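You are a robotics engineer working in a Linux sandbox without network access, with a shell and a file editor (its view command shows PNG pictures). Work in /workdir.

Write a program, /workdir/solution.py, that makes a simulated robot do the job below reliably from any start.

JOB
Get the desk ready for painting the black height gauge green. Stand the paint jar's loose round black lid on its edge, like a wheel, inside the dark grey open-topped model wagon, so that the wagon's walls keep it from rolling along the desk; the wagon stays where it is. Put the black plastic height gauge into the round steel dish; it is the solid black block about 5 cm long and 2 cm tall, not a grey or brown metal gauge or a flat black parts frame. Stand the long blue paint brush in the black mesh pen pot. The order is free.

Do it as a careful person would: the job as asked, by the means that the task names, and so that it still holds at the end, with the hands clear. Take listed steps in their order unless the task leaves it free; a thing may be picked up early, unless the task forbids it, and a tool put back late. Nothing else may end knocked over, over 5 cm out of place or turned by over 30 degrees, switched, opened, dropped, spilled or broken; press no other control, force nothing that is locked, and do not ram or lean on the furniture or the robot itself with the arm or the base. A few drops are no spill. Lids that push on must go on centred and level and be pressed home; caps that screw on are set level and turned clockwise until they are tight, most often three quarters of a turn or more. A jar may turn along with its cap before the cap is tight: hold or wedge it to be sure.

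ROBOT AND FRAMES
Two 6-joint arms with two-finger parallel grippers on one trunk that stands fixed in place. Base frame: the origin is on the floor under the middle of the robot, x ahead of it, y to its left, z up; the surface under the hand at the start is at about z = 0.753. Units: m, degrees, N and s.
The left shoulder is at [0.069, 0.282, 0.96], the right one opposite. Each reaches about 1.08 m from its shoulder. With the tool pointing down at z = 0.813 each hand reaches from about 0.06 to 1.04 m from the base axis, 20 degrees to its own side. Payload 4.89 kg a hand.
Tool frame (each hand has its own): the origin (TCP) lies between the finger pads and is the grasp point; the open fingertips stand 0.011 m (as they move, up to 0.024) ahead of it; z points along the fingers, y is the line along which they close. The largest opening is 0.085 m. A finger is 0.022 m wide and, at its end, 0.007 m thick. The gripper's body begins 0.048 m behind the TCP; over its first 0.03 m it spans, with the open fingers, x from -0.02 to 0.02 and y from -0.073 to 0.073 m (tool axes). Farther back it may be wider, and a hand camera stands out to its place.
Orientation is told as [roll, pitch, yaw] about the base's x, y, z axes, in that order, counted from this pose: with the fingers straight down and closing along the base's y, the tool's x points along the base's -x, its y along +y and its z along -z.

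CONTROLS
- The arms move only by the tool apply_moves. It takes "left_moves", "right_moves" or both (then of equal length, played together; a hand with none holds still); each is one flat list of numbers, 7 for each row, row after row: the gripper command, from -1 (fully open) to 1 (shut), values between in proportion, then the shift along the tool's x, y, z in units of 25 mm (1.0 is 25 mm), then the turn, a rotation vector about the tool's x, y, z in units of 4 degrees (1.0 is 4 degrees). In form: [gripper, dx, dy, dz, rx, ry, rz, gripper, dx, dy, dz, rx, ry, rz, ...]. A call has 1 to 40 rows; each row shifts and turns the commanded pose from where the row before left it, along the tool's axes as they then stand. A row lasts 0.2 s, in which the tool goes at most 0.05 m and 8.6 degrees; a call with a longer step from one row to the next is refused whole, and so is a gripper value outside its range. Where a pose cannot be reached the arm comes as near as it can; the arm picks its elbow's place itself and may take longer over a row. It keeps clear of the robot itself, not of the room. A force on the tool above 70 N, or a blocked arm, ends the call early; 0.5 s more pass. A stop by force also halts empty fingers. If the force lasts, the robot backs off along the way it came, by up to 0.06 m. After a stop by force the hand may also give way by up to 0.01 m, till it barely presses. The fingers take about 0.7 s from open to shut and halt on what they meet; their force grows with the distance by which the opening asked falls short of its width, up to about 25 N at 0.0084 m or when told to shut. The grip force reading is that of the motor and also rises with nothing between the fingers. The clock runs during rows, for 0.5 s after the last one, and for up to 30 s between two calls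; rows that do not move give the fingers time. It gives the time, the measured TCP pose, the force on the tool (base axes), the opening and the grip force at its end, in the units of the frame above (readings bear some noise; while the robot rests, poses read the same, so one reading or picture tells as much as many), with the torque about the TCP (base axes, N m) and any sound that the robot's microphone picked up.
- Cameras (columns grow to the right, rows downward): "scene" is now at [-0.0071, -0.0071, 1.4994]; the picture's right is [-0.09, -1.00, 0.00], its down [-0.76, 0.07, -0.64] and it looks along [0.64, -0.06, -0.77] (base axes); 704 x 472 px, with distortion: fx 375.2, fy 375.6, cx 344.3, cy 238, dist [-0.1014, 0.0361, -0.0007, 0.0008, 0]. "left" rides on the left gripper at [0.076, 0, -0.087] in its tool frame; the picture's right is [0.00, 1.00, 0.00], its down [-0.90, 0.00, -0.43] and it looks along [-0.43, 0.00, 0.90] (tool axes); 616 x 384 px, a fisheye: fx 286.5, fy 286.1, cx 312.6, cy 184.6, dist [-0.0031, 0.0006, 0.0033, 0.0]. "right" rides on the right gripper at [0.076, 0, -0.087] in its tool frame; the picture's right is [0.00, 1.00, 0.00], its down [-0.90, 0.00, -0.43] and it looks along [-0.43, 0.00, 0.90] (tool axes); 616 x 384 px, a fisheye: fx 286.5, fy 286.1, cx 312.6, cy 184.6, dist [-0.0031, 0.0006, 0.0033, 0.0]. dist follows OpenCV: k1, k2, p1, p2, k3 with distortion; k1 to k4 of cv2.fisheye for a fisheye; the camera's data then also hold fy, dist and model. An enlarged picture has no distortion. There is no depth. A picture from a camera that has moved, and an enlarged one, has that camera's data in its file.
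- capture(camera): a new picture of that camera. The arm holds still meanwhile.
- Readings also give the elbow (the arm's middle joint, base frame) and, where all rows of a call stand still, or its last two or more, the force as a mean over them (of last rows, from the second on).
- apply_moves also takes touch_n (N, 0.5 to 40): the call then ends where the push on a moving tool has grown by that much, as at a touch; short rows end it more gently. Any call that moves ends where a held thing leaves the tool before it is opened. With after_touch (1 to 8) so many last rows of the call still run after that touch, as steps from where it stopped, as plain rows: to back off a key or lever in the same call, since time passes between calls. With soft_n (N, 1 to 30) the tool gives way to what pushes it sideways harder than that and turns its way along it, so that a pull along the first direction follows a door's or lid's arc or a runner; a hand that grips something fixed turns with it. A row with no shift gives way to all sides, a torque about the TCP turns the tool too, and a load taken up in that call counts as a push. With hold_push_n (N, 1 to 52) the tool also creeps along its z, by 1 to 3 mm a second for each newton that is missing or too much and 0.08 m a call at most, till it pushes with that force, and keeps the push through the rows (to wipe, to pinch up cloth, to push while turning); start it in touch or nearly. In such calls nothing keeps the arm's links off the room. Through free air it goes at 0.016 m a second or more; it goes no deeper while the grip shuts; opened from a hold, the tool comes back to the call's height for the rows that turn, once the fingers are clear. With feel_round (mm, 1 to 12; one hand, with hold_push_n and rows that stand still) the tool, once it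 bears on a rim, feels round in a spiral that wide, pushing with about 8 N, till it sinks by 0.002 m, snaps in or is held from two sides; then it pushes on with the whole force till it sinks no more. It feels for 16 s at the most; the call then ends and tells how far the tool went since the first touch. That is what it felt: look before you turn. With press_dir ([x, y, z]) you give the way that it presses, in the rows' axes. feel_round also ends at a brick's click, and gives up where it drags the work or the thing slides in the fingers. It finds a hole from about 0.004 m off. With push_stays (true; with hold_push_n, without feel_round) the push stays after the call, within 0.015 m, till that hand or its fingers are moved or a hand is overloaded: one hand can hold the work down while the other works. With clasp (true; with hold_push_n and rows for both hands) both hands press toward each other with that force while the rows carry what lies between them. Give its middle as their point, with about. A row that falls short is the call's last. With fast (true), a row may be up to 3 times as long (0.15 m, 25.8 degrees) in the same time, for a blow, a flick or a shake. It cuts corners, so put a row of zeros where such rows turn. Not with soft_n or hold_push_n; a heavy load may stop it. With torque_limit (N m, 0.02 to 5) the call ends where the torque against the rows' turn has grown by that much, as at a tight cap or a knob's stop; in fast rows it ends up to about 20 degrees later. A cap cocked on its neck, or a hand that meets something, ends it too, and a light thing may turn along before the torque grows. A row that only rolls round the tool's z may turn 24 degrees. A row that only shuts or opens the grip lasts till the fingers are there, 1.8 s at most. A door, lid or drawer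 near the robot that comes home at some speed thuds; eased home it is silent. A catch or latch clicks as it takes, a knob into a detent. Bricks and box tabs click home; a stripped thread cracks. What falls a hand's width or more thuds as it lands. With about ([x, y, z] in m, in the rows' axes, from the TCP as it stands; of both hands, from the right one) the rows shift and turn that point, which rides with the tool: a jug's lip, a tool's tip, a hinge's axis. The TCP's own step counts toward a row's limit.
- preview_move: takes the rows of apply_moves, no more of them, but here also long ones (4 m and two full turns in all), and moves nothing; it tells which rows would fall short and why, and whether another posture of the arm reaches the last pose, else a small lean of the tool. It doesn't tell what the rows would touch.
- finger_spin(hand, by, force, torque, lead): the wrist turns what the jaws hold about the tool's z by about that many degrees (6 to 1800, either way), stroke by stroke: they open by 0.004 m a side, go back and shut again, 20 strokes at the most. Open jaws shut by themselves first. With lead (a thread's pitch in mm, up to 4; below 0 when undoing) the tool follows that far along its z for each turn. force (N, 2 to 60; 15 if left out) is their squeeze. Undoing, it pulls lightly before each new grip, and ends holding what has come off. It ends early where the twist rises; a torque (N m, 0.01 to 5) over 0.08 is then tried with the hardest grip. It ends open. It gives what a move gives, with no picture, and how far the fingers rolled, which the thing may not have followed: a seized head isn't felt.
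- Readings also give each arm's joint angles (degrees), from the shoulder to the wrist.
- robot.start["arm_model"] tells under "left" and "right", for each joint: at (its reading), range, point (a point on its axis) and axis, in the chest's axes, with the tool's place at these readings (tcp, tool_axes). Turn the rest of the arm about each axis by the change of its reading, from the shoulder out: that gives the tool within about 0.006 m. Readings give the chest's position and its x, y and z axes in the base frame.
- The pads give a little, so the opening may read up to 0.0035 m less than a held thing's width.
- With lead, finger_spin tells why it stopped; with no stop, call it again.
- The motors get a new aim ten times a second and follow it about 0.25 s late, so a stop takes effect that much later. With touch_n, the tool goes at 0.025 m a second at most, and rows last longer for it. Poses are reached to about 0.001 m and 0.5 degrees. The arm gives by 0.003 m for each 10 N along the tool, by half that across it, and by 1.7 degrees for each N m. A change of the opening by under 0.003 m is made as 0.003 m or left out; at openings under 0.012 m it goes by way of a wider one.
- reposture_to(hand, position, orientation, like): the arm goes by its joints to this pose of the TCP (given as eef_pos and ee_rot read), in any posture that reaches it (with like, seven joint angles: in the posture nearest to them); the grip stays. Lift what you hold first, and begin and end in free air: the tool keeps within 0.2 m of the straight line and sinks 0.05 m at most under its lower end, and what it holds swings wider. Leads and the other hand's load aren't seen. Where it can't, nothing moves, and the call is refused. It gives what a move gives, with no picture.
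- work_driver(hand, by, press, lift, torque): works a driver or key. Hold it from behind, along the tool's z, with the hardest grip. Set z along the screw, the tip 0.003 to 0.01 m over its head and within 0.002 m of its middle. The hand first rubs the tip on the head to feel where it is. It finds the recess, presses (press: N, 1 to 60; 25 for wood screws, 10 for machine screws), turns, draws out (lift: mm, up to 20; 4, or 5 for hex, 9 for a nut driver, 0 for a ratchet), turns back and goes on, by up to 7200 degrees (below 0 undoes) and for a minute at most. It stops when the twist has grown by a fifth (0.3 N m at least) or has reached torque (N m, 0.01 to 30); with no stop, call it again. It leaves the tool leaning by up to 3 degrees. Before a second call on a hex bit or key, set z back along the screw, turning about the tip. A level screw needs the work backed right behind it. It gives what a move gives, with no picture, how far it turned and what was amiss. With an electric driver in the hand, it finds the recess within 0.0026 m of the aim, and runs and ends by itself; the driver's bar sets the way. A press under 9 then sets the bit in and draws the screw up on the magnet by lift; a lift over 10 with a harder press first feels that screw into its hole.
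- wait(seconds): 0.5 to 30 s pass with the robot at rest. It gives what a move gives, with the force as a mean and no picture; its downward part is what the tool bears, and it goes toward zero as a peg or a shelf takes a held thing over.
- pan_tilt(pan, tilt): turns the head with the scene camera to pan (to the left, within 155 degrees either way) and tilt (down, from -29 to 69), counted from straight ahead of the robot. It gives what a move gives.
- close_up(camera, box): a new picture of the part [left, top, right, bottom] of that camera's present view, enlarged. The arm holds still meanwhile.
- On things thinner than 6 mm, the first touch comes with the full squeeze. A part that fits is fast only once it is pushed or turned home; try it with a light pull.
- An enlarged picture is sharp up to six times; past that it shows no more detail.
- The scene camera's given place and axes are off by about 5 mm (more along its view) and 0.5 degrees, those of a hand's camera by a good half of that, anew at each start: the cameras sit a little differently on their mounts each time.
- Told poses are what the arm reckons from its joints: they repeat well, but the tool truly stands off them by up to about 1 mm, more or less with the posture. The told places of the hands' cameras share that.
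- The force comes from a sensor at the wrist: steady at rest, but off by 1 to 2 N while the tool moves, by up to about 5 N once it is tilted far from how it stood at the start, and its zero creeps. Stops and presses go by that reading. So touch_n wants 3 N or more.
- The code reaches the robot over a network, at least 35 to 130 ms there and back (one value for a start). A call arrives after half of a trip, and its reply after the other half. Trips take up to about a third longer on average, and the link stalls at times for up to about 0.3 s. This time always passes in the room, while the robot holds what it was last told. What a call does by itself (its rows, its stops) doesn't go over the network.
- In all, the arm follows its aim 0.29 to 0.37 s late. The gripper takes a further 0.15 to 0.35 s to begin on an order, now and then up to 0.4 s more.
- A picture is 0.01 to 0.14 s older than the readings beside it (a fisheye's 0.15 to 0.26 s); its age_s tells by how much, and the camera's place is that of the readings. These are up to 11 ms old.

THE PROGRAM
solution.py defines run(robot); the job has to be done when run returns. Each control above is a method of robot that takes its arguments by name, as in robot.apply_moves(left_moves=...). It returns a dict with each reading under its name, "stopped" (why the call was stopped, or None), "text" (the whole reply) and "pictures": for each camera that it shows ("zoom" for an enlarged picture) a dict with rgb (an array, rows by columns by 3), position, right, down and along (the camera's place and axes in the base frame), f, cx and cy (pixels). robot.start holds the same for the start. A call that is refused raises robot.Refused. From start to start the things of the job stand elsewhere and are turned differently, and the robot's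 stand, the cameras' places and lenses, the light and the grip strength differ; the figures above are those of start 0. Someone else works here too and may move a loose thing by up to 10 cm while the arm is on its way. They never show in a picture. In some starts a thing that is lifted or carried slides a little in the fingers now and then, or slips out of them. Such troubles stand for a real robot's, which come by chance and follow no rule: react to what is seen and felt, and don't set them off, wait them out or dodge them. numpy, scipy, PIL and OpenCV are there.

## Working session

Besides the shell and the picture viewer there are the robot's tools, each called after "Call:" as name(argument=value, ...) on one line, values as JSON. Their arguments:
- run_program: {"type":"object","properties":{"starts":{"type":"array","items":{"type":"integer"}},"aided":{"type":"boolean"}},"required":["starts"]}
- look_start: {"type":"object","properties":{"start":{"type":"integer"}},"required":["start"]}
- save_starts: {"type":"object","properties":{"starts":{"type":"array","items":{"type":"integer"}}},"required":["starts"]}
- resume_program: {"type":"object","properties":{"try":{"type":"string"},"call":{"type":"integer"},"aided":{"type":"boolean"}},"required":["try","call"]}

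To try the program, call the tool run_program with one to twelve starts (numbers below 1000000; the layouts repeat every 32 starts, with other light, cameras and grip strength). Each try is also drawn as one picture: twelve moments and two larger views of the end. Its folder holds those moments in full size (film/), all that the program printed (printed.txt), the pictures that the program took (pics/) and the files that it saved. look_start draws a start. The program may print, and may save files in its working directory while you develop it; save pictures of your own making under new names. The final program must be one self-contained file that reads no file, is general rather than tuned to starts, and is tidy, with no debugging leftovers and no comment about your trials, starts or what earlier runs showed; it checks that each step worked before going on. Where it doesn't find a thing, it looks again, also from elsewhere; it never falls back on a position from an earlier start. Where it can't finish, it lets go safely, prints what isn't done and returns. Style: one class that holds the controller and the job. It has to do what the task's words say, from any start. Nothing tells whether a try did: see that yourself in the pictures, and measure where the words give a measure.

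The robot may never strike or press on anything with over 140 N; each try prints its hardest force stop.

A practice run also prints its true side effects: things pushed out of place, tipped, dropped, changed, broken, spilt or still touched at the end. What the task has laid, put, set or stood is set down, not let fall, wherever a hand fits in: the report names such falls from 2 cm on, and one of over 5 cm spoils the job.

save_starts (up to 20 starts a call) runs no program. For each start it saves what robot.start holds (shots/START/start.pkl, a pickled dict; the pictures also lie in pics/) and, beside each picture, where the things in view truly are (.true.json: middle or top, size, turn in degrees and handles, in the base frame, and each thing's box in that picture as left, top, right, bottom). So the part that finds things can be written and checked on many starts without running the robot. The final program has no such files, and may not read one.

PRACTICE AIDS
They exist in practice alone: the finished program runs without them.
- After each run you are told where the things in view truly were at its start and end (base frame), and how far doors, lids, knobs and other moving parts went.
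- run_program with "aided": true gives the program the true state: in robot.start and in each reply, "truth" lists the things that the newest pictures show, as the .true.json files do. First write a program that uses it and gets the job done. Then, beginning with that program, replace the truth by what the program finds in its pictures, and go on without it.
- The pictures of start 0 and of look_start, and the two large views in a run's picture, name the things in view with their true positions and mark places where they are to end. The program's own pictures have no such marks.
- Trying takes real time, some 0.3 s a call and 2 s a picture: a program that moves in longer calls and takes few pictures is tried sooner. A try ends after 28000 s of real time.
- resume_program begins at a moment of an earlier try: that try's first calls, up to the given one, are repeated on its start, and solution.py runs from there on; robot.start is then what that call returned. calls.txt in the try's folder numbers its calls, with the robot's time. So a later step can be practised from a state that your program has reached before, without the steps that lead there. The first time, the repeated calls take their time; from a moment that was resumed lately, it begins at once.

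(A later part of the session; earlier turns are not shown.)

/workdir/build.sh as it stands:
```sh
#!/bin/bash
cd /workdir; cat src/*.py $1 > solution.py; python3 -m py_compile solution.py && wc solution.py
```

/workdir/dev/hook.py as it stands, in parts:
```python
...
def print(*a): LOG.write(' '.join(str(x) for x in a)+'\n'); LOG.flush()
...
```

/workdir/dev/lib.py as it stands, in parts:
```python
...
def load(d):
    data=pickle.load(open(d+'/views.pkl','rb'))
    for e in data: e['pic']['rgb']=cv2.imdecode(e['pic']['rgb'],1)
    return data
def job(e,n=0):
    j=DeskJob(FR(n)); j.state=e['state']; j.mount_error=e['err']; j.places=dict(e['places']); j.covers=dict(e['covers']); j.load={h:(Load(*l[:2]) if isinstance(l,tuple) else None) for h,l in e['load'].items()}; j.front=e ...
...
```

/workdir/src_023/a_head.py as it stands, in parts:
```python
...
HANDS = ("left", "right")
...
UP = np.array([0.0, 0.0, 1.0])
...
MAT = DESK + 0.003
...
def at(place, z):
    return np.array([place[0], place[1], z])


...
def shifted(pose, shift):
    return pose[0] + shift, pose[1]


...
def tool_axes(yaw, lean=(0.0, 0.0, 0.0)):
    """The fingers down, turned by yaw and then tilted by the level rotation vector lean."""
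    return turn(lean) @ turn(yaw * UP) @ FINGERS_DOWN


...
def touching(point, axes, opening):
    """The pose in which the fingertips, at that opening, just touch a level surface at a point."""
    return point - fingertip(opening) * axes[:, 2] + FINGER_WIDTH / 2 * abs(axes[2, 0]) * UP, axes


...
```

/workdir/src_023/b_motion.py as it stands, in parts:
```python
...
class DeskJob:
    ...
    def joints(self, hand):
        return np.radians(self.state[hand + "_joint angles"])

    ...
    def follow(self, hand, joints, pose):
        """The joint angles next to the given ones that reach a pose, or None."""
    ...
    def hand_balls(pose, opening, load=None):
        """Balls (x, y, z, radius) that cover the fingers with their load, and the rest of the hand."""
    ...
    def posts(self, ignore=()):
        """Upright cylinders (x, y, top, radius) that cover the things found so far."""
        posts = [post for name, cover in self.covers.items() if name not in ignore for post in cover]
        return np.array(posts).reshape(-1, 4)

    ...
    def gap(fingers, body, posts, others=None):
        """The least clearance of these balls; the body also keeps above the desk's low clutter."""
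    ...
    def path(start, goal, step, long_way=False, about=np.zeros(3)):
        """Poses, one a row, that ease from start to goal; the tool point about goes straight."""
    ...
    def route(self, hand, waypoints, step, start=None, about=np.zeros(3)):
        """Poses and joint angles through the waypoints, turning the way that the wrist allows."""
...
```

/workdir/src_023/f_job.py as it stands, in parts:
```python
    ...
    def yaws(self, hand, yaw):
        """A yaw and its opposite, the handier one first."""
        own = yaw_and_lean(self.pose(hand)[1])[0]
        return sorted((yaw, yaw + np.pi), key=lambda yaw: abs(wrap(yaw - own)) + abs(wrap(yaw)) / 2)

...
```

```bash
cd /workdir; cat src/e_look.py; cat src/c_calib.py
```

```text
    # ---------------------------------------------------------------- looking

    def inside(self, home, place):
        """Whether a place lies on the floor of the dish or of the wagon."""
        if home not in self.places:
            return False
        if home == "dish":
            return apart(place, self.places["dish"]) < DISH_FLOOR_RADIUS
        local = turn(-self.places["wagon"][2] * UP) @ (at(place, 0) - at(self.places["wagon"], 0))
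        return abs(local[0]) < WAGON_LENGTH / 2 and abs(local[1]) < WAGON_WIDTH / 2

    def floor(self, name, place):
        """The height on which a thing stands at a place; for one that leans, the height under its middle."""
        if name in SMALL and self.inside("dish", place):
            return DISH_FLOOR
        if name in SMALL and self.inside("wagon", place):
            return WAGON_FLOOR
        return KINDS[name].floor + abs(np.sin(self.slopes[name])) * KINDS[name].length / 2

    def note(self, name, place):
        """Remembers a thing's place, and upright cylinders that cover it."""
        kind = KINDS[name]
        middle = at(place, self.floor(name, place) + kind.height)
        half = heading(place[2], self.slopes[name]) * (kind.length - kind.width) / 2
        self.places[name], self.covers[name] = np.array(place), beads(middle - half, middle + half, kind.width / 2)
        if name == "dish":
            self.covers[name] = hoop(middle, DISH_RADIUS - 0.004, 0.007)

    def missed(self, name, place):
        """How often a hand has failed to see or to grip a thing at a place."""
        return sum(apart(place, miss) < 0.02 for miss in self.misses[name])

    def walls(self):
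        """Balls that cover the walls of the dish and the wagon, so that they are not taken for a part of a thing."""
        balls = [np.zeros((0, 4))]
        if "dish" in self.covers:
            foot, top = (DESK + 0.007, DISH_FLOOR_RADIUS + 0.003), (DISH_TOP - 0.005, DISH_RADIUS - 0.003)
            balls += [hoop(at(self.places["dish"], z), radius, 0.005) for z, radius in np.linspace(foot, top, 4)]
        if "wagon" in self.covers:
            layers = [lattice((0, 0), (WAGON_LENGTH / 2, WAGON_WIDTH / 2), 0.0055, z)
                      for z in np.linspace(DESK + 0.005, WAGON_TOP - 0.003, 4)]
            body = self.spread(self.places["wagon"][None], np.vstack(layers))[0]
            balls.append(np.column_stack([body, np.full(len(body), 0.003)]))
        return np.vstack(balls)

    def spot(self, view, name, centre, reach, lenience=0.0):
        """The best match (score, x, y, yaw) of a thing that is on the desk and no part of another, or None.
        A match loses some of its score for each time that a hand has missed the thing there."""
        if name in SMALL:
            view = self.masked(view, self.walls())
        view = reframed(view, (self.floor(name, centre) - KINDS[name].floor) * UP)
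        others = self.posts(ignore=(name, "brush", *SMALL) if name in LARGE else (name,) if name in SMALL else KINDS)
        matches = [(score - 0.06 * self.missed(name, place), *place)
                   for score, *place in self.search(view, name, centre, reach) if place[0] > self.front - 0.005
                   and (np.linalg.norm(others[:, :2] - place[:2], axis=1) > others[:, 3]).all()]
        return max((match for match in matches if match[0] >= KINDS[name].least - lenience), default=None)

    def measure(self, camera, name, reach=0.025, lenience=0.0):
        """Looks for a thing round its last place and notes where it is; tells whether it was seen."""
        kind, place = KINDS[name], self.places[name]
        centre = at(place, kind.z + self.floor(name, place) - kind.floor)
        view = self.view(camera, circle(centre, kind.length / 2 + reach + 0.015))
        match = self.spot(view, name, centre, reach, lenience)
        if match:
            self.note(name, match[1:])
        return bool(match)

    def look_round(self, place):
        """Sees with the head whether someone has moved one of the larger things near a place."""
        for name in LARGE:
            if name in self.covers and apart(place, self.places[name]) < 0.3:
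                self.measure("scene", name, 0.12)

    def tile(self, centre, reach):
        """The head's view of a part of the desk, taken anew once an arm has moved."""
        key = (*centre, reach)
        if key not in self.tiles:
            self.tiles[key] = self.view("scene", lattice(centre, reach, reach, DESK))
        return self.tiles[key]

    def find_front(self):
        """Finds the desk's front edge, where the dark floor gives way to the lit wood."""
        view = self.tile(WORK_MIDDLE, 0.36)
        xs = np.arange(WORK_MIDDLE[0] - 0.36, WORK_MIDDLE[0] - 0.12, 0.002)
        grid = np.dstack(np.broadcast_arrays(xs, np.linspace(-0.2, 0.2, 40)[:, None], DESK))
        behind, before = (self.sample(view, "light", grid + [shift, 0, 0]) for shift in (0.006, -0.006))
        self.front = xs[np.median(np.nan_to_num(behind - before), axis=0).argmax()]

    def hunt(self, name, centres, look, confirm):
        """Looks round one centre after another, from where a thing was last outward, until a match is sure.
        Notes the best match that a closer look confirms, and tells whether one did."""
        matches, last = [], self.places.get(name, WORK_MIDDLE + [0.1, -0.1, 0])
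        for centre in sorted(centres, key=lambda centre: apart(centre, last)):
            matches += filter(None, [look(centre)])
            if matches and matches[-1][0] > 0.85:
                break
        for _, *place in sorted(matches, reverse=True):
            self.note(name, place)
            if confirm():
                return True
        self.covers.pop(name, None)
        return False

    def scan(self, name):
        """Searches the desk with the head, part by part; tells whether the thing was seen."""
        def look(centre):
            low = np.maximum(centre[:2] - reach, WORK_MIDDLE[:2] - WORK_REACH)
            high = np.minimum(centre[:2] + reach, WORK_MIDDLE[:2] + WORK_REACH)
            return self.spot(self.tile(centre, reach), name, (low + high) / 2, (high - low) / 2)

        reach, step, ahead = (0.17, 0.25, 0.125) if name in ("gauge", "wheel") else (0.3, 0.36, 0.0)
        centres = lattice(WORK_MIDDLE + [ahead, 0, 0], WORK_REACH - 0.05, step, DESK)
        return self.hunt(name, centres, look, lambda: self.measure("scene", name))

    def look_down(self, place, height, yaw=0.0):
        """Brings the nearer hand, wide open, over a place, with the other one out of its way, and returns it."""
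        hand = "left" if place[1] > 0 else "right"
        self.park(OTHER[hand])
        self.grip(hand, WIDEST)
        yaw = self.yaws(hand, yaw)[0]
        self.travel(hand, *[(at(place, DESK + height + more) - 0.02 * heading(yaw + twist), tool_axes(yaw + twist))
                            for more in (0, 0.06, 0.12, 0.18) for twist in (0, -1.2, 1.2)])
        return hand

    def sweep(self, name):
        """Searches the desk with the hand cameras; tells whether the thing was seen."""
        def look(centre):
            view = self.view(self.look_down(centre, 0.22), circle(at(centre, DESK), 0.24))
            return self.spot(view, name, centre, 0.16)

        def confirm():
            return self.measure(self.look_down(self.places[name], 0.1 if name in SMALL else 0.22), name, lenience=0.1)

        centres = [(self.front + x, y) for x in (0.11, 0.34) for y in np.linspace(-0.46, 0.46, 5)]
        seen = self.hunt(name, centres, look, confirm)
        self.stand_back()
        return seen

    def survey(self):
        """Finds anew, with the head, all things that have a part in what is left to do or may be in the way.
        A container that has not moved is known again even if something lies across it."""
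        settled = self.stowed | {HOMES[name] for name in self.stowed}
        names = [name for name in KINDS if name not in settled and name != "wheel"]
        for name in names + ["wheel"] * ("lid" in names):
            self.covers.pop(name, None)
            self.slopes[name] = 0.0
        for name in names:
            known = name in HOMES.values() and name in self.places
            if not (known and self.measure("scene", name, 0.005, lenience=0.15)):
                self.scan(name)

    def need(self, *names):
        """The first of these that has been found or can be found from elsewhere."""
        for look in (self.covers.__contains__, self.scan, self.sweep):
            for name in names:
                if look(name):
                    return name
        raise LookupError(f"the {names[0]} is not to be seen")

    def find_lid_form(self):
        """Tells whether the lid lies flat or stands as a wheel. After a miss, a hand looks for the other form."""
        form = self.need("lid", "wheel")
        other, place = "wheel" if form == "lid" else "lid", self.places[form]
        if self.missed(form, place) > self.missed(other, place):
            hand = self.look_down(place, 0.1)
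            del self.covers[form]
            self.places[other] = place
            if self.measure(hand, other):
                return other
            self.note(form, place)
        return form

    def find_brush_slope(self):
        """A brush that has fallen may lean on something. Finds the slope on which the head and a hand agree."""
        centre = self.places["brush"]
        area = np.vstack([circle(at(centre, z), 0.18) for z in (DESK, POT_TOP)])
        self.stand_back()
        head, hand = self.view("scene", area), self.view(self.look_down(centre, 0.28), area)
        fits = []
        for slope in sorted(np.radians(np.arange(-56, 57, 4)), key=abs):
            self.slopes["brush"] = slope
            above = self.spot(hand, "brush", centre, 0.1)
            if above:
                beside = self.spot(head, "brush", above[1:], 0.012)
                agreement = 0
                if beside:
                    agreement = beside[0] - abs(wrap(above[3] - beside[3])) - 10 * apart(above[1:], beside[1:])
                fits.append((above[0] + max(agreement, 0) - 0.1 * abs(slope), slope, above[1:]))
                if fits[-1][0] > 1.75 and slope == 0:
                    break
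        if not fits:
            raise RuntimeError("the brush is not where the head saw it")
        _, self.slopes["brush"], place = max(fits)
        self.note("brush", place)

    def sees_lid_stowed(self, views):
        """Whether the lid stands on its edge in the wagon. Also notes one that has fallen over in it."""
        alongs = np.linspace(-1, 1, 35) * (WAGON_LENGTH / 2 - LID_RADIUS)
        scores, seen = np.zeros((2, len(alongs))), False
        for view in views:
            match = self.spot(view, "wagon", self.places["wagon"], 0.01, lenience=0.15)
            self.note("wagon", match[1:] if match else self.places["wagon"])
            wagon, seen = self.places["wagon"], seen or bool(match)
            view = reframed(view, at(wagon, 0), turn(wagon[2] * UP))
            for row, rests in zip(scores, lid_rests()):
                middles = (rests[:, :3] + alongs[:, None, None] * heading(0.0)).reshape(-1, 3)
                axles = np.tile(rests[:, 3:], (len(alongs), 1))
                fits = self.rims(view, middles, axles, 0.0012) + 0.45 * self.wall_gaps(view, middles, axles)
                row += fits.reshape(len(alongs), -1).max(1) / len(views)
        if not seen or scores.max() < 0.66:
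            return False
        fallen, along = np.unravel_index(scores.argmax(), scores.shape)
        self.note("lid" if fallen else "wheel", wagon + alongs[along] * heading(wagon[2]))
        return not fallen

    def sees_gauge_stowed(self, views):
        for view in views:
            match = self.spot(view, "gauge", self.places["dish"], DISH_FLOOR_RADIUS)
            if match and self.inside("dish", match[1:]):
                self.note("gauge", match[1:])
                return True
        return False

    def sees_brush_stowed(self, views):
        """The handle shows as a blue line from the pot's floor to its rim and beyond."""
        pot = self.places["pot"]
        ends = lattice(pot, POT_RADIUS, 0.003, POT_FLOOR - 0.003)
        ends = ends[np.linalg.norm(ends[:, :2] - pot[:2], axis=1) < POT_RADIUS, None]
        ways = circle(at(pot, POT_TOP), POT_RADIUS - 0.007, 120) - ends
        ways /= np.linalg.norm(ways, axis=2, keepdims=True)
        scores = np.min([self.handle_score(view, ends, ways) for view in views], 0)
        if scores.max() < 0.4:
            return False
        end, bearing = np.unravel_index(scores.argmax(), scores.shape)
        foot = ends[end, 0] + 0.015 * UP
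        self.covers["brush"] = beads(foot, foot + BRUSH_LENGTH * ways[end, bearing], 0.015)
        return True

    def is_stowed(self, name, expected):
        """Whether a thing is seen where it belongs. The head alone may confirm what is expected;
        for anything else a hand looks too, across the head's line of sight."""
        if HOMES[name] not in self.places:
            return False
        sees = getattr(self, f"sees_{name}_stowed")
        home, size, length = self.places[HOMES[name]], KINDS[HOMES[name]], KINDS[name].length
        area = np.vstack([circle(at(home, DESK + z), size.length / 2 + length / 3) for z in (0, 1.6 * size.height)])
        views = [self.view("scene", area)]
        if expected and sees(views):
            return True
        views.append(self.view(self.look_down(home, length + 0.065, np.arctan2(home[1], home[0]) + np.pi / 2), area))
        self.stand_back()
        return sees(views)
    # ---------------------------------------------------------------- the cameras' mounts

    @staticmethod
    def overhead(view, centre, reach, z, scale):
        """A view as seen from straight above on the plane z: the picture, what of it is valid,
        and the place of its first pixel. Its columns run along x and its rows along y."""
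        size = np.ceil(2 * np.broadcast_to(reach, 2) / scale).astype(int)
        origin = at(np.asarray(centre)[:2] - (size - 1) * scale / 2, z)
        plane = np.column_stack([[scale, 0, 0], [0, scale, 0], origin - view["position"]])
        lens = np.array([[view["f"], 0, view["centre"][0]], [0, view["f"], view["centre"][1]], [0, 0, 1]])
        mapping, flags = lens @ view["axes"].T @ plane, cv2.INTER_LINEAR | cv2.WARP_INVERSE_MAP
        shrink = view["f"] * scale / np.linalg.norm(at(centre, z) - view["position"])
        rgb = cv2.GaussianBlur(view["rgb"].astype(np.float32), (0, 0), max(0.4 * shrink, 0.5))
        picture = cv2.warpPerspective(rgb, mapping, tuple(size), flags=flags, borderMode=cv2.BORDER_REPLICATE)
        valid = cv2.warpPerspective(np.ones(rgb.shape[:2], np.float32), mapping, tuple(size), flags=flags) > 0.99
        return picture, valid, origin

    def matches(self, first, second, spot):
        """Pixels at which two views show the same bits of the mat round a spot."""
        scale, half, search = 0.0005, 20, 84
        grains = []
        for view in (first, second):
            picture, valid, origin = self.overhead(view, spot, 0.13, MAT, scale)
            grey = np.log(picture.mean(2) + 10)
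            grain = cv2.GaussianBlur(grey, (0, 0), 1.2) - cv2.GaussianBlur(grey, (0, 0), 5)
            grains.append((np.clip(grain, -0.06, 0.06), valid))
        (grain, valid), (other, other_valid) = grains
        pairs, wide = [], half + search
        for row, column in itertools.product(range(wide, len(grain) - wide, 26), repeat=2):
            patch = np.s_[row - half:row + half + 1, column - half:column + half + 1]
            if not (valid[patch].all() and other_valid[patch].all()):
                continue
            around = other[row - wide:row + wide + 1, column - wide:column + wide + 1]
            score = cv2.matchTemplate(around, grain[patch], cv2.TM_CCOEFF_NORMED)
            _, best, _, (x, y) = cv2.minMaxLoc(score)
            if best > 0.6 and 0 < x < 2 * search and 0 < y < 2 * search:
                peaks = score[y, x - 1:x + 2], score[y - 1:y + 2, x]
                fine = [(c - a) / (2 * (2 * b - a - c) + 1e-9) for a, b, c in peaks]
                pairs.append([[column, row, 0], [column + x - search + fine[0], row + y - search + fine[1], 0]])
        points = origin + scale * np.array(pairs).reshape(-1, 2, 3)
        return project(first, points[:, 0]), project(second, points[:, 1])

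    def solve_mounts(self, shots, spot):
        """Sets the errors of the cameras' mounts so that all their pictures of the mat agree."""
        cameras = list(self.mount_error)
        spread = np.array([[0.003] * 3 + [0.005] * 3] * 2 + [[0.005] * 3 + [0.009] * 3])
        told = [self.placed(picture, np.zeros(6)) for _, picture in shots]
        pairs = [(a, b, *self.matches(told[a], told[b], spot)) for a, b in itertools.combinations(range(len(told)), 2)]
        pairs = [pair for pair in pairs if len(pair[2]) >= 8]
        if not pairs:
            raise RuntimeError("the cameras' pictures of the mat do not match")

        def gaps(errors):
            errors = errors.reshape(3, 6) * spread
            views = [self.placed(picture, errors[cameras.index(camera)]) for camera, picture in shots]
            return np.vstack([cast(views[a], here, MAT) - cast(views[b], there, MAT) for a, b, here, there in pairs])

        errors = np.zeros(18)
        for tolerance in (0.008, 0.003, 0.001):
            weights = 60 / np.hypot(1, np.linalg.norm(gaps(errors), axis=1, keepdims=True) / tolerance)
            errors = optimize.least_squares(lambda trial: np.append(gaps(trial)[:, :2] * weights, trial / 3), errors).x
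        self.mount_error = dict(zip(cameras, errors.reshape(3, 6) * spread))

    def calibrate(self):
        """Shows the barest part of the mat to all three cameras, to learn how they sit on their mounts."""
        view, step = self.tile(WORK_MIDDLE, 0.28), 0.005
        grid = lattice(WORK_MIDDLE, 0.3, step, MAT)
        bare = (self.sample(view, "warm", grid) < 0.12) & (self.sample(view, "solid", grid) < 0.5)
        bare = np.pad(bare.reshape(int(np.sqrt(len(grid))), -1), 1)
        room = step * ndimage.distance_transform_edt(bare)[1:-1, 1:-1].ravel()
        spot = grid[np.argmax(np.minimum(room, 0.07) - 0.1 * np.abs(grid - WORK_MIDDLE).sum(1))]
        shots = [("scene", self.picture("scene", circle(spot, 0.12)))]
        for hand in HANDS:
            for yaw, height in ((-1.2, 0.12), (0.0, 0.2), (1.2, 0.12)):
                self.travel(hand, *[(spot + (height + more) * UP, tool_axes(yaw)) for more in (0, 0.05)])
                shots.append((hand, self.picture(hand, circle(spot, 0.09))))
            self.park(hand)
        self.solve_mounts(shots, spot)
```

```bash
cd /workdir; cat dev/hook.py; ./build.sh dev/hook.py; ls runs/023_start20 runs/023_start20/pics | head -30; ls runs/023_start20/pics | wc -l; ls dev
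```

```text
# ---- development hook
import pickle, time, traceback
NAMES={'lid':'green paint lid','wheel':'green paint lid','gauge':'black height gauge','wagon':'open wagon floor','pot':'pen pot','dish':'dish','jar':'green paint jar','brush':'art brush'}
LOG=open('log.txt','w')
def print(*a): LOG.write(' '.join(str(x) for x in a)+'\n'); LOG.flush()
def extra(j,log,wrapm,T): pass
def run(robot):
    T={}; data=[]; calls=[0]; t0=time.process_time(); held={}
    def where(): return '>'.join([f.name for f in traceback.extract_stack() if f.name not in('g','run','where','upd','play','drive','persist','<module>','stow','<lambda>')][-3:])
    def upd(r):
        for t in r.get('truth',[]):
            n=t['name']; c=t.get('centre',t.get('top'))
            if n in T and n in NAMES.values():
                o=T[n].get('centre',T[n].get('top'))
                if np.linalg.norm(np.subtract(c,o))>0.004 and n not in [NAMES[l.name] for l in j.load.values() if l]: print('   ~ truth',calls[0],where(),n,o,'->',c,t.get('yaw'),t.get('tilt'))
            T[n]=t
        for h,l in j.load.items():
            if not l: held.pop(h,None)
            elif h+'_eef_pos' in r:
                t=[t for t in r.get('truth',[]) if t['name']==NAMES[l.name]]
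                if t:
                    p=np.array(r[h+'_eef_pos']); R=Rotation.from_euler('xyz',r[h+'_ee_rot'],degrees=True).as_matrix()@FINGERS_DOWN
                    loc=(np.array(t[0]['centre'])-p)@R
                    if h in held and np.linalg.norm(loc-held[h])>0.0035: print('   ~ slid',calls[0],where(),l.name,np.round(held[h]*1e3),'->',np.round(loc*1e3),'op',r[h+'_opening'])
                    held[h]=loc
    class Rb:
        def __getattr__(s,n):
            f=getattr(robot,n)
            if n in('start','Refused'): return f
            def g(**k):
                calls[0]+=1; r=f(**k); upd(r)
                if r.get('stopped') and 'as much as was asked' not in r['stopped']: print('   ! stopped',calls[0],where(),r['stopped'][:70],[r[h+'_eef_pos'] for h in HANDS if h in r['stopped']],'t',r['time_s'])
                return r
            return g
    j=DeskJob(Rb()); upd(robot.start)
    def wrapm(name,after=None,before=None):
        f=getattr(j,name)
        def g(*a,**k):
            if before: before(*a,**k)
            r=f(*a,**k)
            if after: after(r,*a,**k)
            return r
        setattr(j,name,g)
    def log(*a): print('[%d %.0fs]'%(calls[0],j.state['time_s']),*a)
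    last={}
    def a_pic(r,cam,pts):
        last.update(cam=cam)
        data.append(dict(call=calls[0],cam=cam,pic={**r,'rgb':cv2.imencode('.jpg',r['rgb'],[1,97,cv2.IMWRITE_JPEG_SAMPLING_FACTOR,cv2.IMWRITE_JPEG_SAMPLING_FACTOR_444])[1]},pts=np.array(pts),state={k:v for k,v in j.state.items() if k not in('pictures','text','truth')},err=dict(j.mount_error),front=j.front,slopes=dict(j.slopes),
                         truth=dict(T),places=dict(j.places),covers=dict(j.covers),load={h:l and tuple(l) for h,l in j.load.items()},stack=[f.name for f in traceback.extract_stack() if f.name not in('g','a_pic','run')][-7:]))
    wrapm('picture',a_pic)
    def a_spot(r,view,name,centre,reach,lenience=0):
        if 'find_brush_slope' in where(): return
        if (np.max(reach)>0.125 or np.max(reach)<0.011) and last['cam']=='scene': return
        e=''
        if r and NAMES[name] in T:
            t=T[NAMES[name]]; c=t.get('centre',t.get('top')); e='err %+.1f %+.1f %+.0f'%((r[1]-c[0])*1e3,(r[2]-c[1])*1e3,np.degrees(wrap(r[3]-np.radians(t['yaw']),KINDS[name].period)) if KINDS[name].period else 0)
            if apart(r[1:3],c)>0.012: e+=' WRONG'
        log('see',last['cam'],name,'%.2f (%.3f %.3f %.0f)'%(*r[:3],np.degrees(r[3])) if r else None,e)
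    wrapm('spot',a_spot)
    wrapm('grip',lambda r,h,o: o==0 and log('shut',h,r))
    wrapm('feel',lambda r,h,g,*a,**k: log('feel',h,'short %.1f'%(r*1e3),np.round(j.pose(h)[0],4)))
    wrapm('release',lambda r,h,s: log('released',h))
    wrapm('put_aside',before=lambda h: log('ASIDE',h))
    wrapm('drag',before=lambda h,n: log('DRAG',h,n))
    wrapm('find_brush_slope',lambda r: log('SLOPE %.0f'%np.degrees(j.slopes['brush']),np.round(j.places['brush'],3),T['art brush']['centre'],T['art brush']['yaw']))
    wrapm('sweep',before=lambda n: log('SWEEP',n))
    wrapm('solve_mounts',lambda r,shots,spot: log('cal',np.round(spot,2),'front %.3f'%j.front,{k:np.round(v*1e3,1).tolist() for k,v in j.mount_error.items()}))
    wrapm('measure_held_brush',lambda r,h: log('held',*[np.round(v,3) for v in j.held_brush(h)]))
    for n in HOMES: wrapm('sees_%s_stowed'%n,lambda r,views,n=n: log('check',n,len(views),r,T.get(NAMES[n],{}).get('centre'),T.get(NAMES[n],{}).get('tilt')))
    wrapm('free_lid',before=lambda: log('FREE',np.round(j.places['lid'],3),T[NAMES['lid']]['centre']))
    extra(j,log,wrapm,T)
    try: j.run()
    except Exception: print(traceback.format_exc())
    log('end cpu %.0f'%(time.process_time()-t0),[(T[NAMES[n]]['centre'],T[NAMES[n]]['tilt']) for n in HOMES if NAMES[n] in T])
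    pickle.dump(data,open('views.pkl','wb'))
 1537  9868 85267 solution.py
runs/023_start20:
calls.txt
film
film.png
pics
printed.txt
solution.py

runs/023_start20/pics:
000_left.json
000_left.png
000_right.json
000_right.png
000_scene.json
000_scene.png
006_zoom.json
006_zoom.png
007_zoom.json
007_zoom.png
008_zoom.json
008_zoom.png
009_zoom.json
009_zoom.png
010_zoom.json
010_zoom.png
011_zoom.json
011_zoom.png
012_zoom.json
012_zoom.png
016_zoom.json
342
b2.sh
br.sh
brushviews.pkl
collect.py
ed.py
gres.pkl
gviews.pkl
hook.py
lg.sh
lib.py
lidchecks.pkl
lidviews.pkl
lint.py
mk_g.py
mk_lc.py
mk_lid.py
mk_wh.py
mont.py
show.py
summ.py
t_az.py
t_b.py
t_c.py
t_c2.py
t_cal.py
t_cal2.py
t_cal3.py
t_edge.py
t_find.py
t_flip.py
t_flip2.py
t_g.py
t_g2.py
t_g3.py
t_g4.py
t_gs.py
t_gv.py
t_h.py
t_hb.py
t_j.py
t_l.py
t_l2.py
t_l3.py
t_l4.py
t_l5.py
t_l6.py
t_l7.py
t_l8.py
t_l9.py
t_lid.py
t_lv.py
t_p.py
t_pb.py
t_pv.py
t_s.py
t_s2.py
t_s3.py
t_s4.py
t_s5.py
t_s6.py
t_sl.py
t_v.py
t_v2.py
t_v3.py
t_v4.py
t_v5.py
t_w.py
t_wh.py
t_wh2.py
t_wheel.py
wh.pkl
x_close.py
x_drop.py
x_misc.py
x_park.py
x_prev.py
x_worst.py
```

Call:
run_program(starts=[20,29], aided=true)

```text
start 20: the program ran to its end; ended at 449 s after 393 calls; force stops 0; side effects: none; picture: runs/024_start20/film.png
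truly, at the start (base frame, m): green paint lid middle [0.382, 0.0, 0.755], turned -90.0 degrees; open wagon floor top [0.556, -0.001, 0.765], turned 55.0 degrees; black height gauge middle [0.786, 0.192, 0.763], turned 85.0 degrees; dish top [0.46, -0.488, 0.764], turned 0.0 degrees; art brush middle [0.437, 0.185, 0.755], turned 163.0 degrees; pen pot middle [0.503, 0.353, 0.799], turned -51.0 degrees; tweezers middle [0.703, 0.234, 0.757], turned -58.0 degrees; tweezers leg middle [0.705, 0.239, 0.757], turned to -0.0 degrees (shut 0.0, open 5.0); green paint jar middle [0.403, -0.24, 0.77], turned 139.0 degrees; open wagon middle [0.556, -0.001, 0.767], turned 55.0 degrees; zip bag middle [0.813, -0.102, 0.754], its own corners [[0.786, -0.079, 0.753], [0.794, -0.131, 0.754], [0.839, -0.124, 0.754], [0.832, -0.073, 0.753]], 100% lying open; leaflet bag middle [0.832, -0.119, 0.753], its own corners [[0.792, -0.077, 0.753], [0.787, -0.155, 0.753], [0.871, -0.16, 0.753], [0.876, -0.083, 0.753]], 100% lying open; studded height gauge middle [0.766, -0.016, 0.759], turned -82.0 degrees; model shunter middle [0.71, -0.535, 0.794], turned -90.0 degrees; sprue offcut middle [0.45, -0.476, 0.765], turned 20.0 degrees; steel parts dish middle [0.46, -0.488, 0.771], turned 0.0 degrees
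truly, at the end (base frame, m): green paint lid middle [0.557, -0.001, 0.781], turned -125.0 degrees; open wagon floor top [0.556, -0.001, 0.765], turned 55.0 degrees; black height gauge middle [0.786, 0.192, 0.763], turned 85.0 degrees; dish top [0.46, -0.488, 0.764], turned 0.0 degrees; art brush middle [0.508, 0.323, 0.847], turned -82.0 degrees; pen pot middle [0.503, 0.353, 0.799], turned -51.0 degrees; sprue offcut middle [0.45, -0.476, 0.765], turned 20.0 degrees; steel parts dish middle [0.46, -0.488, 0.771], turned 0.0 degrees; sprue offcut middle [0.468, -0.5, 0.765], turned 35.0 degrees
truly, parts that move: tweezers leg turns from 0 (shut) to 5 (open) degrees: -0 at the start, -0 to -0 on the way, -0 at the end; speed knob turns from 0 (shut) to 270 (open) degrees: 0 at the start, 0 to 0 on the way, 0 at the end; direction slider slides from 0 (shut) to 18 (open) mm: 18 at the start, 18 to 18 on the way, 18 at the end; throttle power key slides from 0 (shut) to 2 (open) mm: -0 at the start, -0 to -0 on the way, -0 at the end; ink pad lid turns from 0 (shut) to 178 (open) degrees: 178 at the start, 178 to 178 on the way, 178 at the end

start 29: the program ran to its end; ended at 428 s after 374 calls; force stops 0; side effects: none; picture: runs/024_start29/film.png
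truly, at the start (base frame, m): green paint lid middle [0.432, 0.0, 0.755], turned -90.0 degrees; open wagon floor top [0.607, -0.016, 0.765], turned 84.0 degrees; black height gauge middle [0.76, -0.143, 0.763], turned -17.0 degrees; dish top [0.549, -0.269, 0.764], turned -81.0 degrees; art brush middle [0.466, 0.209, 0.755], turned 112.0 degrees; pen pot middle [0.622, 0.415, 0.799], turned -151.0 degrees; tweezers middle [0.753, 0.234, 0.757], turned -58.0 degrees; tweezers leg middle [0.755, 0.239, 0.757], turned to -0.0 degrees (shut 0.0, open 5.0); steel parts dish middle [0.549, -0.269, 0.771], turned -81.0 degrees; green paint jar middle [0.485, -0.106, 0.77], turned -105.0 degrees; open wagon middle [0.607, -0.016, 0.767], turned 84.0 degrees
truly, at the end (base frame, m): green paint lid middle [0.606, -0.014, 0.781], turned -95.0 degrees; open wagon floor top [0.607, -0.016, 0.765], turned 84.0 degrees; black height gauge middle [0.571, -0.288, 0.774], turned 45.0 degrees; dish top [0.549, -0.269, 0.764], turned -81.0 degrees; art brush middle [0.621, 0.385, 0.847], turned -83.0 degrees; pen pot middle [0.622, 0.415, 0.799], turned -151.0 degrees
truly, parts that move: tweezers leg turns from 0 (shut) to 5 (open) degrees: -0 at the start, -0 to -0 on the way, -0 at the end; open wagon axle turns from 0 (shut) to 360 (open) degrees: 1.4 at the start, 1.4 to 1.4 on the way, 1.4 at the end; ink pad lid turns from 0 (shut) to 178 (open) degrees: 178 at the start, 178 to 178 on the way, 178 at the end; scale tare button slides from 0 (shut) to 2 (open) mm: -0 at the start, -0 to -0 on the way, -0 at the end; keyboard back arrow key slides from 0 (shut) to 4 (open) mm: -0 at the start, -0 to -0 on the way, -0 at the end; keyboard down arrow key slides from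 0 (shut) to 4 (open) mm: -0 at the start, -0 to -0 on the way, -0 at the end; keyboard fn key slides from 0 (shut) to 4 (open) mm: -0 at the start, -0 to -0 on the way, -0 at the end; keyboard second alt key slides from 0 (shut) to 4 (open) mm: -0 at the start, -0 to -0 on the way, -0 at the end
```

```bash
cd /workdir; cat dev/lib.py; cat dev/t_s.py; sed -n '1,200p' runs/024_start20/log.txt | cut -c1-170 | sed -n '18,50p'; echo ======; cut -c1-170 runs/024_start29/log.txt | sed -n '18,70p'
```

```text
import glob,pickle,os,sys,time,re
import numpy as np, cv2
np.set_printoptions(precision=4,suppress=True,linewidth=200)
src=''.join(open(f).read() for f in sorted(glob.glob('/workdir/src/*.py')))
exec(compile(src,'sol','exec'),globals())
class FR:
    def __init__(s,n): s.start=pickle.load(open(f'/workdir/shots/{n%32}/start.pkl','rb'))
def sets(only=None):
    for d in sorted(glob.glob('/workdir/runs/00[45]_start*'),key=lambda d:int(d.split('start')[1])):
        n=int(d.split('start')[1])
        if only and n not in only: continue
        T,data=pickle.load(open(d+'/data.pkl','rb'))
        j=DeskJob(FR(n))
        if os.path.exists(d+'/cal.pkl'): j.mount_error=pickle.load(open(d+'/cal.pkl','rb'))
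        yield n,d,j,T,data
def C(T,n): return np.array(T[n].get('centre',T[n].get('top')))
def mont(ims,cols,out):
    h=max(i.shape[0] for i in ims); w=max(i.shape[1] for i in ims)
    ims=[np.clip(i,0,255).astype(np.uint8) for i in ims]
    ims=[np.dstack([i]*3) if i.ndim==2 else i for i in ims]
    ims=[np.pad(i,((0,h-i.shape[0]+2),(0,w-i.shape[1]+2),(0,0))) for i in ims]
    while len(ims)%cols: ims.append(np.zeros_like(ims[0]))
    cv2.imwrite('/workdir/view/'+out,np.vstack([np.hstack(ims[k:k+cols]) for k in range(0,len(ims),cols)])[...,::-1])
NAMES={'lid':'green paint lid','gauge':'black height gauge','wagon':'open wagon floor','pot':'pen pot','dish':'dish','jar':'green paint jar','brush':'art brush'}
def mkview(j,cam,p,pose,opening,spot):
    v=j.placed(p,j.mount_error[cam])
    v['maps']=j.features(v,spot)
    return j.masked(v,np.array([[0,0,-5,.01]]) if cam=='scene' else np.vstack(j.hand_balls(pose,opening)))
def load(d):
    data=pickle.load(open(d+'/views.pkl','rb'))
    for e in data: e['pic']['rgb']=cv2.imdecode(e['pic']['rgb'],1)
    return data
def job(e,n=0):
    j=DeskJob(FR(n)); j.state=e['state']; j.mount_error=e['err']; j.places=dict(e['places']); j.covers=dict(e['covers']); j.load={h:(Load(*l[:2]) if isinstance(l,tuple) else None) for h,l in e['load'].items()}; j.front=e.get('front',0.3); return j
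def eview(e):
    j=job(e); v=j.placed(e['pic'],e['err'][e['cam']]); v['maps']=j.features(v,e['pts'].mean(0)); return j,j.masked(v,np.vstack([j.whole_arm(h,loaded=False) for h in HANDS]))
def runs(pat):
    return sorted(glob.glob('/workdir/runs/'+pat),key=lambda d:(d.split('/')[-1][:3],int(d.split('start')[1])))
def label(im,t,h=330):
    im=cv2.resize(im,(int(im.shape[1]*h/im.shape[0]),h),interpolation=cv2.INTER_AREA); cv2.putText(im,t,(3,14),0,.5,(255,255,0)); return im
from lib import *
d='/workdir/runs/'+sys.argv[1]; lo,hi=map(int,sys.argv[2:4]); data=load(d)
es=[e for e in data if lo<=e['call']<=hi and (len(sys.argv)<5 or re.search(sys.argv[4],e['cam']+' '+'>'.join(e['stack'])))]
for e in es: print(e['call'],e['cam'],'>'.join(e['stack'][-4:]))
mont([label(e['pic']['rgb'],'%d %s'%(e['call'],e['cam'])) for e in es[:9]],3,'s.png')
[82 103s] feel right short 8.7 [ 0.5557 -0.0029  0.8082]
[84 107s] released right
[87 111s] check lid 1 True [0.557, -0.001, 0.781] 90
[91 111s] see scene jar 0.84 (0.399 -0.241 0) err -3.8 -0.6 +0
[93 111s] see scene brush 0.99 (0.438 0.186 162) err +0.6 +0.6 -1
[95 111s] see scene gauge 0.93 (0.780 0.191 87) err -6.4 -0.8 +2
[97 117s] DRAG right gauge
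[98 119s] shut right 0.0
Setback: there was no room for the fingers beside the gauge.
[101 125s] released right
[107 126s] see scene jar 0.84 (0.399 -0.241 0) err -3.8 -0.6 +0
[109 126s] see scene brush 1.00 (0.438 0.185 163) err +0.5 +0.1 -0
[111 126s] see scene gauge 0.93 (0.780 0.191 86) err -6.2 -0.6 +1
[118 138s] see right gauge None 
[118 138s] see right gauge None 
[118 138s] check gauge 2 False [0.786, 0.192, 0.763] 0
[120 141s] DRAG right gauge
[121 142s] shut right 0.0
Setback: there was no room for the fingers beside the gauge.
[124 148s] released right
[130 150s] see scene jar 0.86 (0.400 -0.240 0) err -3.5 -0.1 +0
[132 150s] see scene brush 0.99 (0.437 0.185 163) err -0.2 +0.3 -0
[134 150s] see scene gauge 0.93 (0.780 0.191 87) err -6.2 -0.7 +2
[141 162s] see right gauge None 
[141 162s] see right gauge None 
[141 162s] check gauge 2 False [0.786, 0.192, 0.763] 0
[143 164s] DRAG right gauge
[144 166s] shut right 0.0
Setback: there was no room for the fingers beside the gauge.
[147 172s] released right
[153 174s] see scene jar 0.87 (0.399 -0.240 0) err -3.6 -0.2 +0
[155 174s] see scene brush 0.99 (0.438 0.186 162) err +0.9 +1.4 -1
[157 174s] see scene gauge 0.93 (0.780 0.191 87) err -6.3 -0.7 +2
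======
[81 96s] see right wagon 0.92 (0.606 -0.017 85) err -0.6 -1.2 +1
[85 104s] feel right short 9.5 [ 0.6058 -0.0171  0.809 ]
[87 108s] released right
[90 112s] check lid 1 True [0.606, -0.014, 0.781] 90
[94 112s] see scene jar 0.88 (0.484 -0.106 0) err -1.0 -0.2 +0
[96 112s] see scene brush 0.99 (0.466 0.209 112) err -0.1 +0.0 -0
[101 112s] see scene gauge 0.66 (0.834 0.412 169) err +74.2 +555.1 +6 WRONG
[103 119s] DRAG right gauge
[104 121s] shut right 0.0
Setback: there was no room for the fingers beside the gauge.
[107 127s] released right
[113 129s] see scene jar 0.88 (0.484 -0.106 0) err -1.0 -0.2 +0
[115 129s] see scene brush 1.00 (0.466 0.209 112) err -0.3 -0.1 -0
[120 129s] see scene gauge 0.68 (0.835 0.417 157) err +74.8 +559.7 -6 WRONG
[127 143s] see right gauge None 
[127 143s] see right gauge None 
[127 143s] check gauge 2 False [0.76, -0.143, 0.763] 0
[129 145s] DRAG right gauge
[130 147s] shut right 0.0
Setback: there was no room for the fingers beside the gauge.
[133 152s] released right
[139 154s] see scene jar 0.88 (0.484 -0.106 0) err -1.0 -0.2 +0
[141 154s] see scene brush 0.99 (0.466 0.209 112) err -0.5 -0.1 -0
[146 154s] see scene gauge 0.67 (0.836 0.416 154) err +76.4 +558.9 -9 WRONG
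[153 168s] see right gauge None 
[153 168s] see right gauge None 
[153 168s] check gauge 2 False [0.76, -0.143, 0.763] 0
[155 170s] DRAG right gauge
[156 172s] shut right 0.0
Setback: there was no room for the fingers beside the gauge.
[159 178s] released right
[165 180s] see scene jar 0.88 (0.484 -0.106 0) err -1.0 -0.2 +0
[167 180s] see scene brush 0.99 (0.466 0.209 111) err -0.0 -0.0 -1
[172 180s] see scene gauge 0.67 (0.834 0.412 169) err +74.3 +555.5 +6 WRONG
[179 194s] see right gauge None 
[179 194s] see right gauge None 
[179 194s] check gauge 2 False [0.76, -0.143, 0.763] 0
[181 196s] DRAG right gauge
[182 198s] shut right 0.0
Setback: there was no room for the fingers beside the gauge.
[185 204s] released right
[191 206s] see scene jar 0.88 (0.484 -0.106 0) err -1.0 -0.2 +0
[193 206s] see scene brush 1.00 (0.466 0.209 112) err -0.0 -0.1 -0
[198 206s] see scene gauge 0.68 (0.834 0.412 169) err +74.3 +555.2 +6 WRONG
[205 219s] see right gauge None 
[205 219s] see right gauge None 
[205 219s] check gauge 2 False [0.76, -0.143, 0.763] 0
[207 221s] DRAG right gauge
[208 223s] shut right 0.0
Setback: there was no room for the fingers beside the gauge.
[211 229s] released right
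[217 231s] see scene jar 0.88 (0.484 -0.106 0) err -1.0 -0.2 +0
[219 231s] see scene brush 0.99 (0.466 0.209 112) err -0.2 +0.1 -0
```

```bash
cd /workdir/dev; cat > t_n1.py <<'E'
from lib import *
data=load('/workdir/runs/024_start20')
e=[e for e in data if e['call']<=96][-1]; print(e['call'],e['stack'])
j=job(e,0)
print(j.places, j.pose('right'))
g=j.places['gauge']
for hand in HANDS:
  for yaw in j.yaws(hand,g[2]):
    pose=touching(at(g,MAT),tool_axes(yaw),0.038)
    print(hand,np.degrees(yaw),j.gap(*j.hand_balls(pose,0.038),j.posts(('gauge',))), j.route(hand,[shifted(pose,0.08*UP),pose],0.045) is not None)
    for lw in (False,True):
        leg=j.path(j.pose(hand),shifted(pose,0.08*UP),0.045,lw); q=j.joints(hand)
        for i,p in enumerate(leg):
            q2=j.follow(hand,q,p)
            if q2 is None: print('  fail',lw,i,len(leg),p[0],np.degrees(q).round()); break
            q=q2
        else: print('  ok',lw,np.degrees(q).round())
print(j.robot.start['arm_model']['right'])
E
python3 t_n1.py; python3 t_s.py 024_start29 96 101
```

```text
96 ['_run_code', '<module>', 'persist', 'stow', 'stow_gauge', 'bare_bearings', 'view']
{'pot': array([0.5019, 0.3527, 0.    ]), 'wagon': array([ 0.5557, -0.0017,  0.969 ]), 'dish': array([ 0.4586, -0.4906,  0.    ]), 'jar': array([ 0.3992, -0.2406,  0.    ]), 'lid': array([0.3825, 0.0001, 0.    ]), 'brush': array([0.4376, 0.1856, 2.836 ]), 'gauge': array([0.7796, 0.1912, 1.5229]), 'wheel': array([ 0.5566, -0.0005,  0.969 ])} (array([ 0.4211, -0.3991,  1.2012]), array([[-1.    ,  0.    ,  0.0017],
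       [ 0.    ,  1.    , -0.0017],
       [-0.0017, -0.0017, -1.    ]]))
left 87.25669755013162 0.019849934569293508 True
  ok False [  7.  43.   0.  73. 116.  90.  95.]
  fail True 25 40 [0.6554 0.263  0.9753] [   2.   17.    0.   94.  111.   90. -170.]
left 267.25669755013166 0.019849934569293508 True
  ok False [  7.  43.   0.  73. 116.  90. -85.]
  fail True 25 40 [0.6554 0.263  0.9753] [  2.  17.   0.  94. 111.  90. 170.]
right 87.25669755013162 0.019849934569293508 False
  fail False 17 19 [0.7696 0.1748 0.8654] [ 31.  66.   0.  25.  91.  90. -49.]
  fail True 22 40 [ 0.6279 -0.0585  1.002 ] [ 20.  23.   0.  82. 105.  90. 170.]
right 267.25669755013166 0.019849934569293508 False
  fail False 17 19 [0.7696 0.1748 0.8654] [ 31.  66.   0.  25.  91.  90. 116.]
  fail True 29 40 [0.6923 0.0474 0.94  ] [  26.   41.    0.   63.  104.   90. -169.]
{'at': [-0.27, 10.02, 0.0, 81.51, 91.6, 89.95, -0.25], 'range': [[-170.0, 170.0], [-95.0, 112.0], [0.0, 0.0], [2.0, 164.0], [-66.0, 273.0], [-170.0, 170.0], [-175.0, 175.0]], 'point': [[0.06, -0.42, 0.0], [0.0607, -0.282, 0.0], [0.0607, -0.282, 0.0], [0.134, -0.4134, 0.4185], [0.5259, -0.4152, 0.408], [0.5265, -0.2882, 0.408], [0.6266, -0.2886, 0.3081]], 'axis': [[0.0, 0.0, 1.0], [0.0047, 1.0, 0.0], [0.0, 0.0, 0.0], [0.0047, 1.0, 0.0], [-0.0047, -1.0, 0.0], [-1.0, 0.0047, -0.0012], [0.0012, 0.0008, -1.0]], 'slides': [False, False, False, False, False, False, False], 'tcp': [0.6268, -0.2885, 0.1661], 'tool_axes': [[-1.0, 0.0003, -0.0012], [0.0003, 1.0, 0.0008], [0.0012, 0.0008, -1.0]]}
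96 scene hunt><lambda>>measure>view
97 scene hunt>look>tile>view
98 scene hunt>look>tile>view
99 scene hunt>look>tile>view
100 scene hunt>look>tile>view
101 scene hunt><lambda>>measure>view
```

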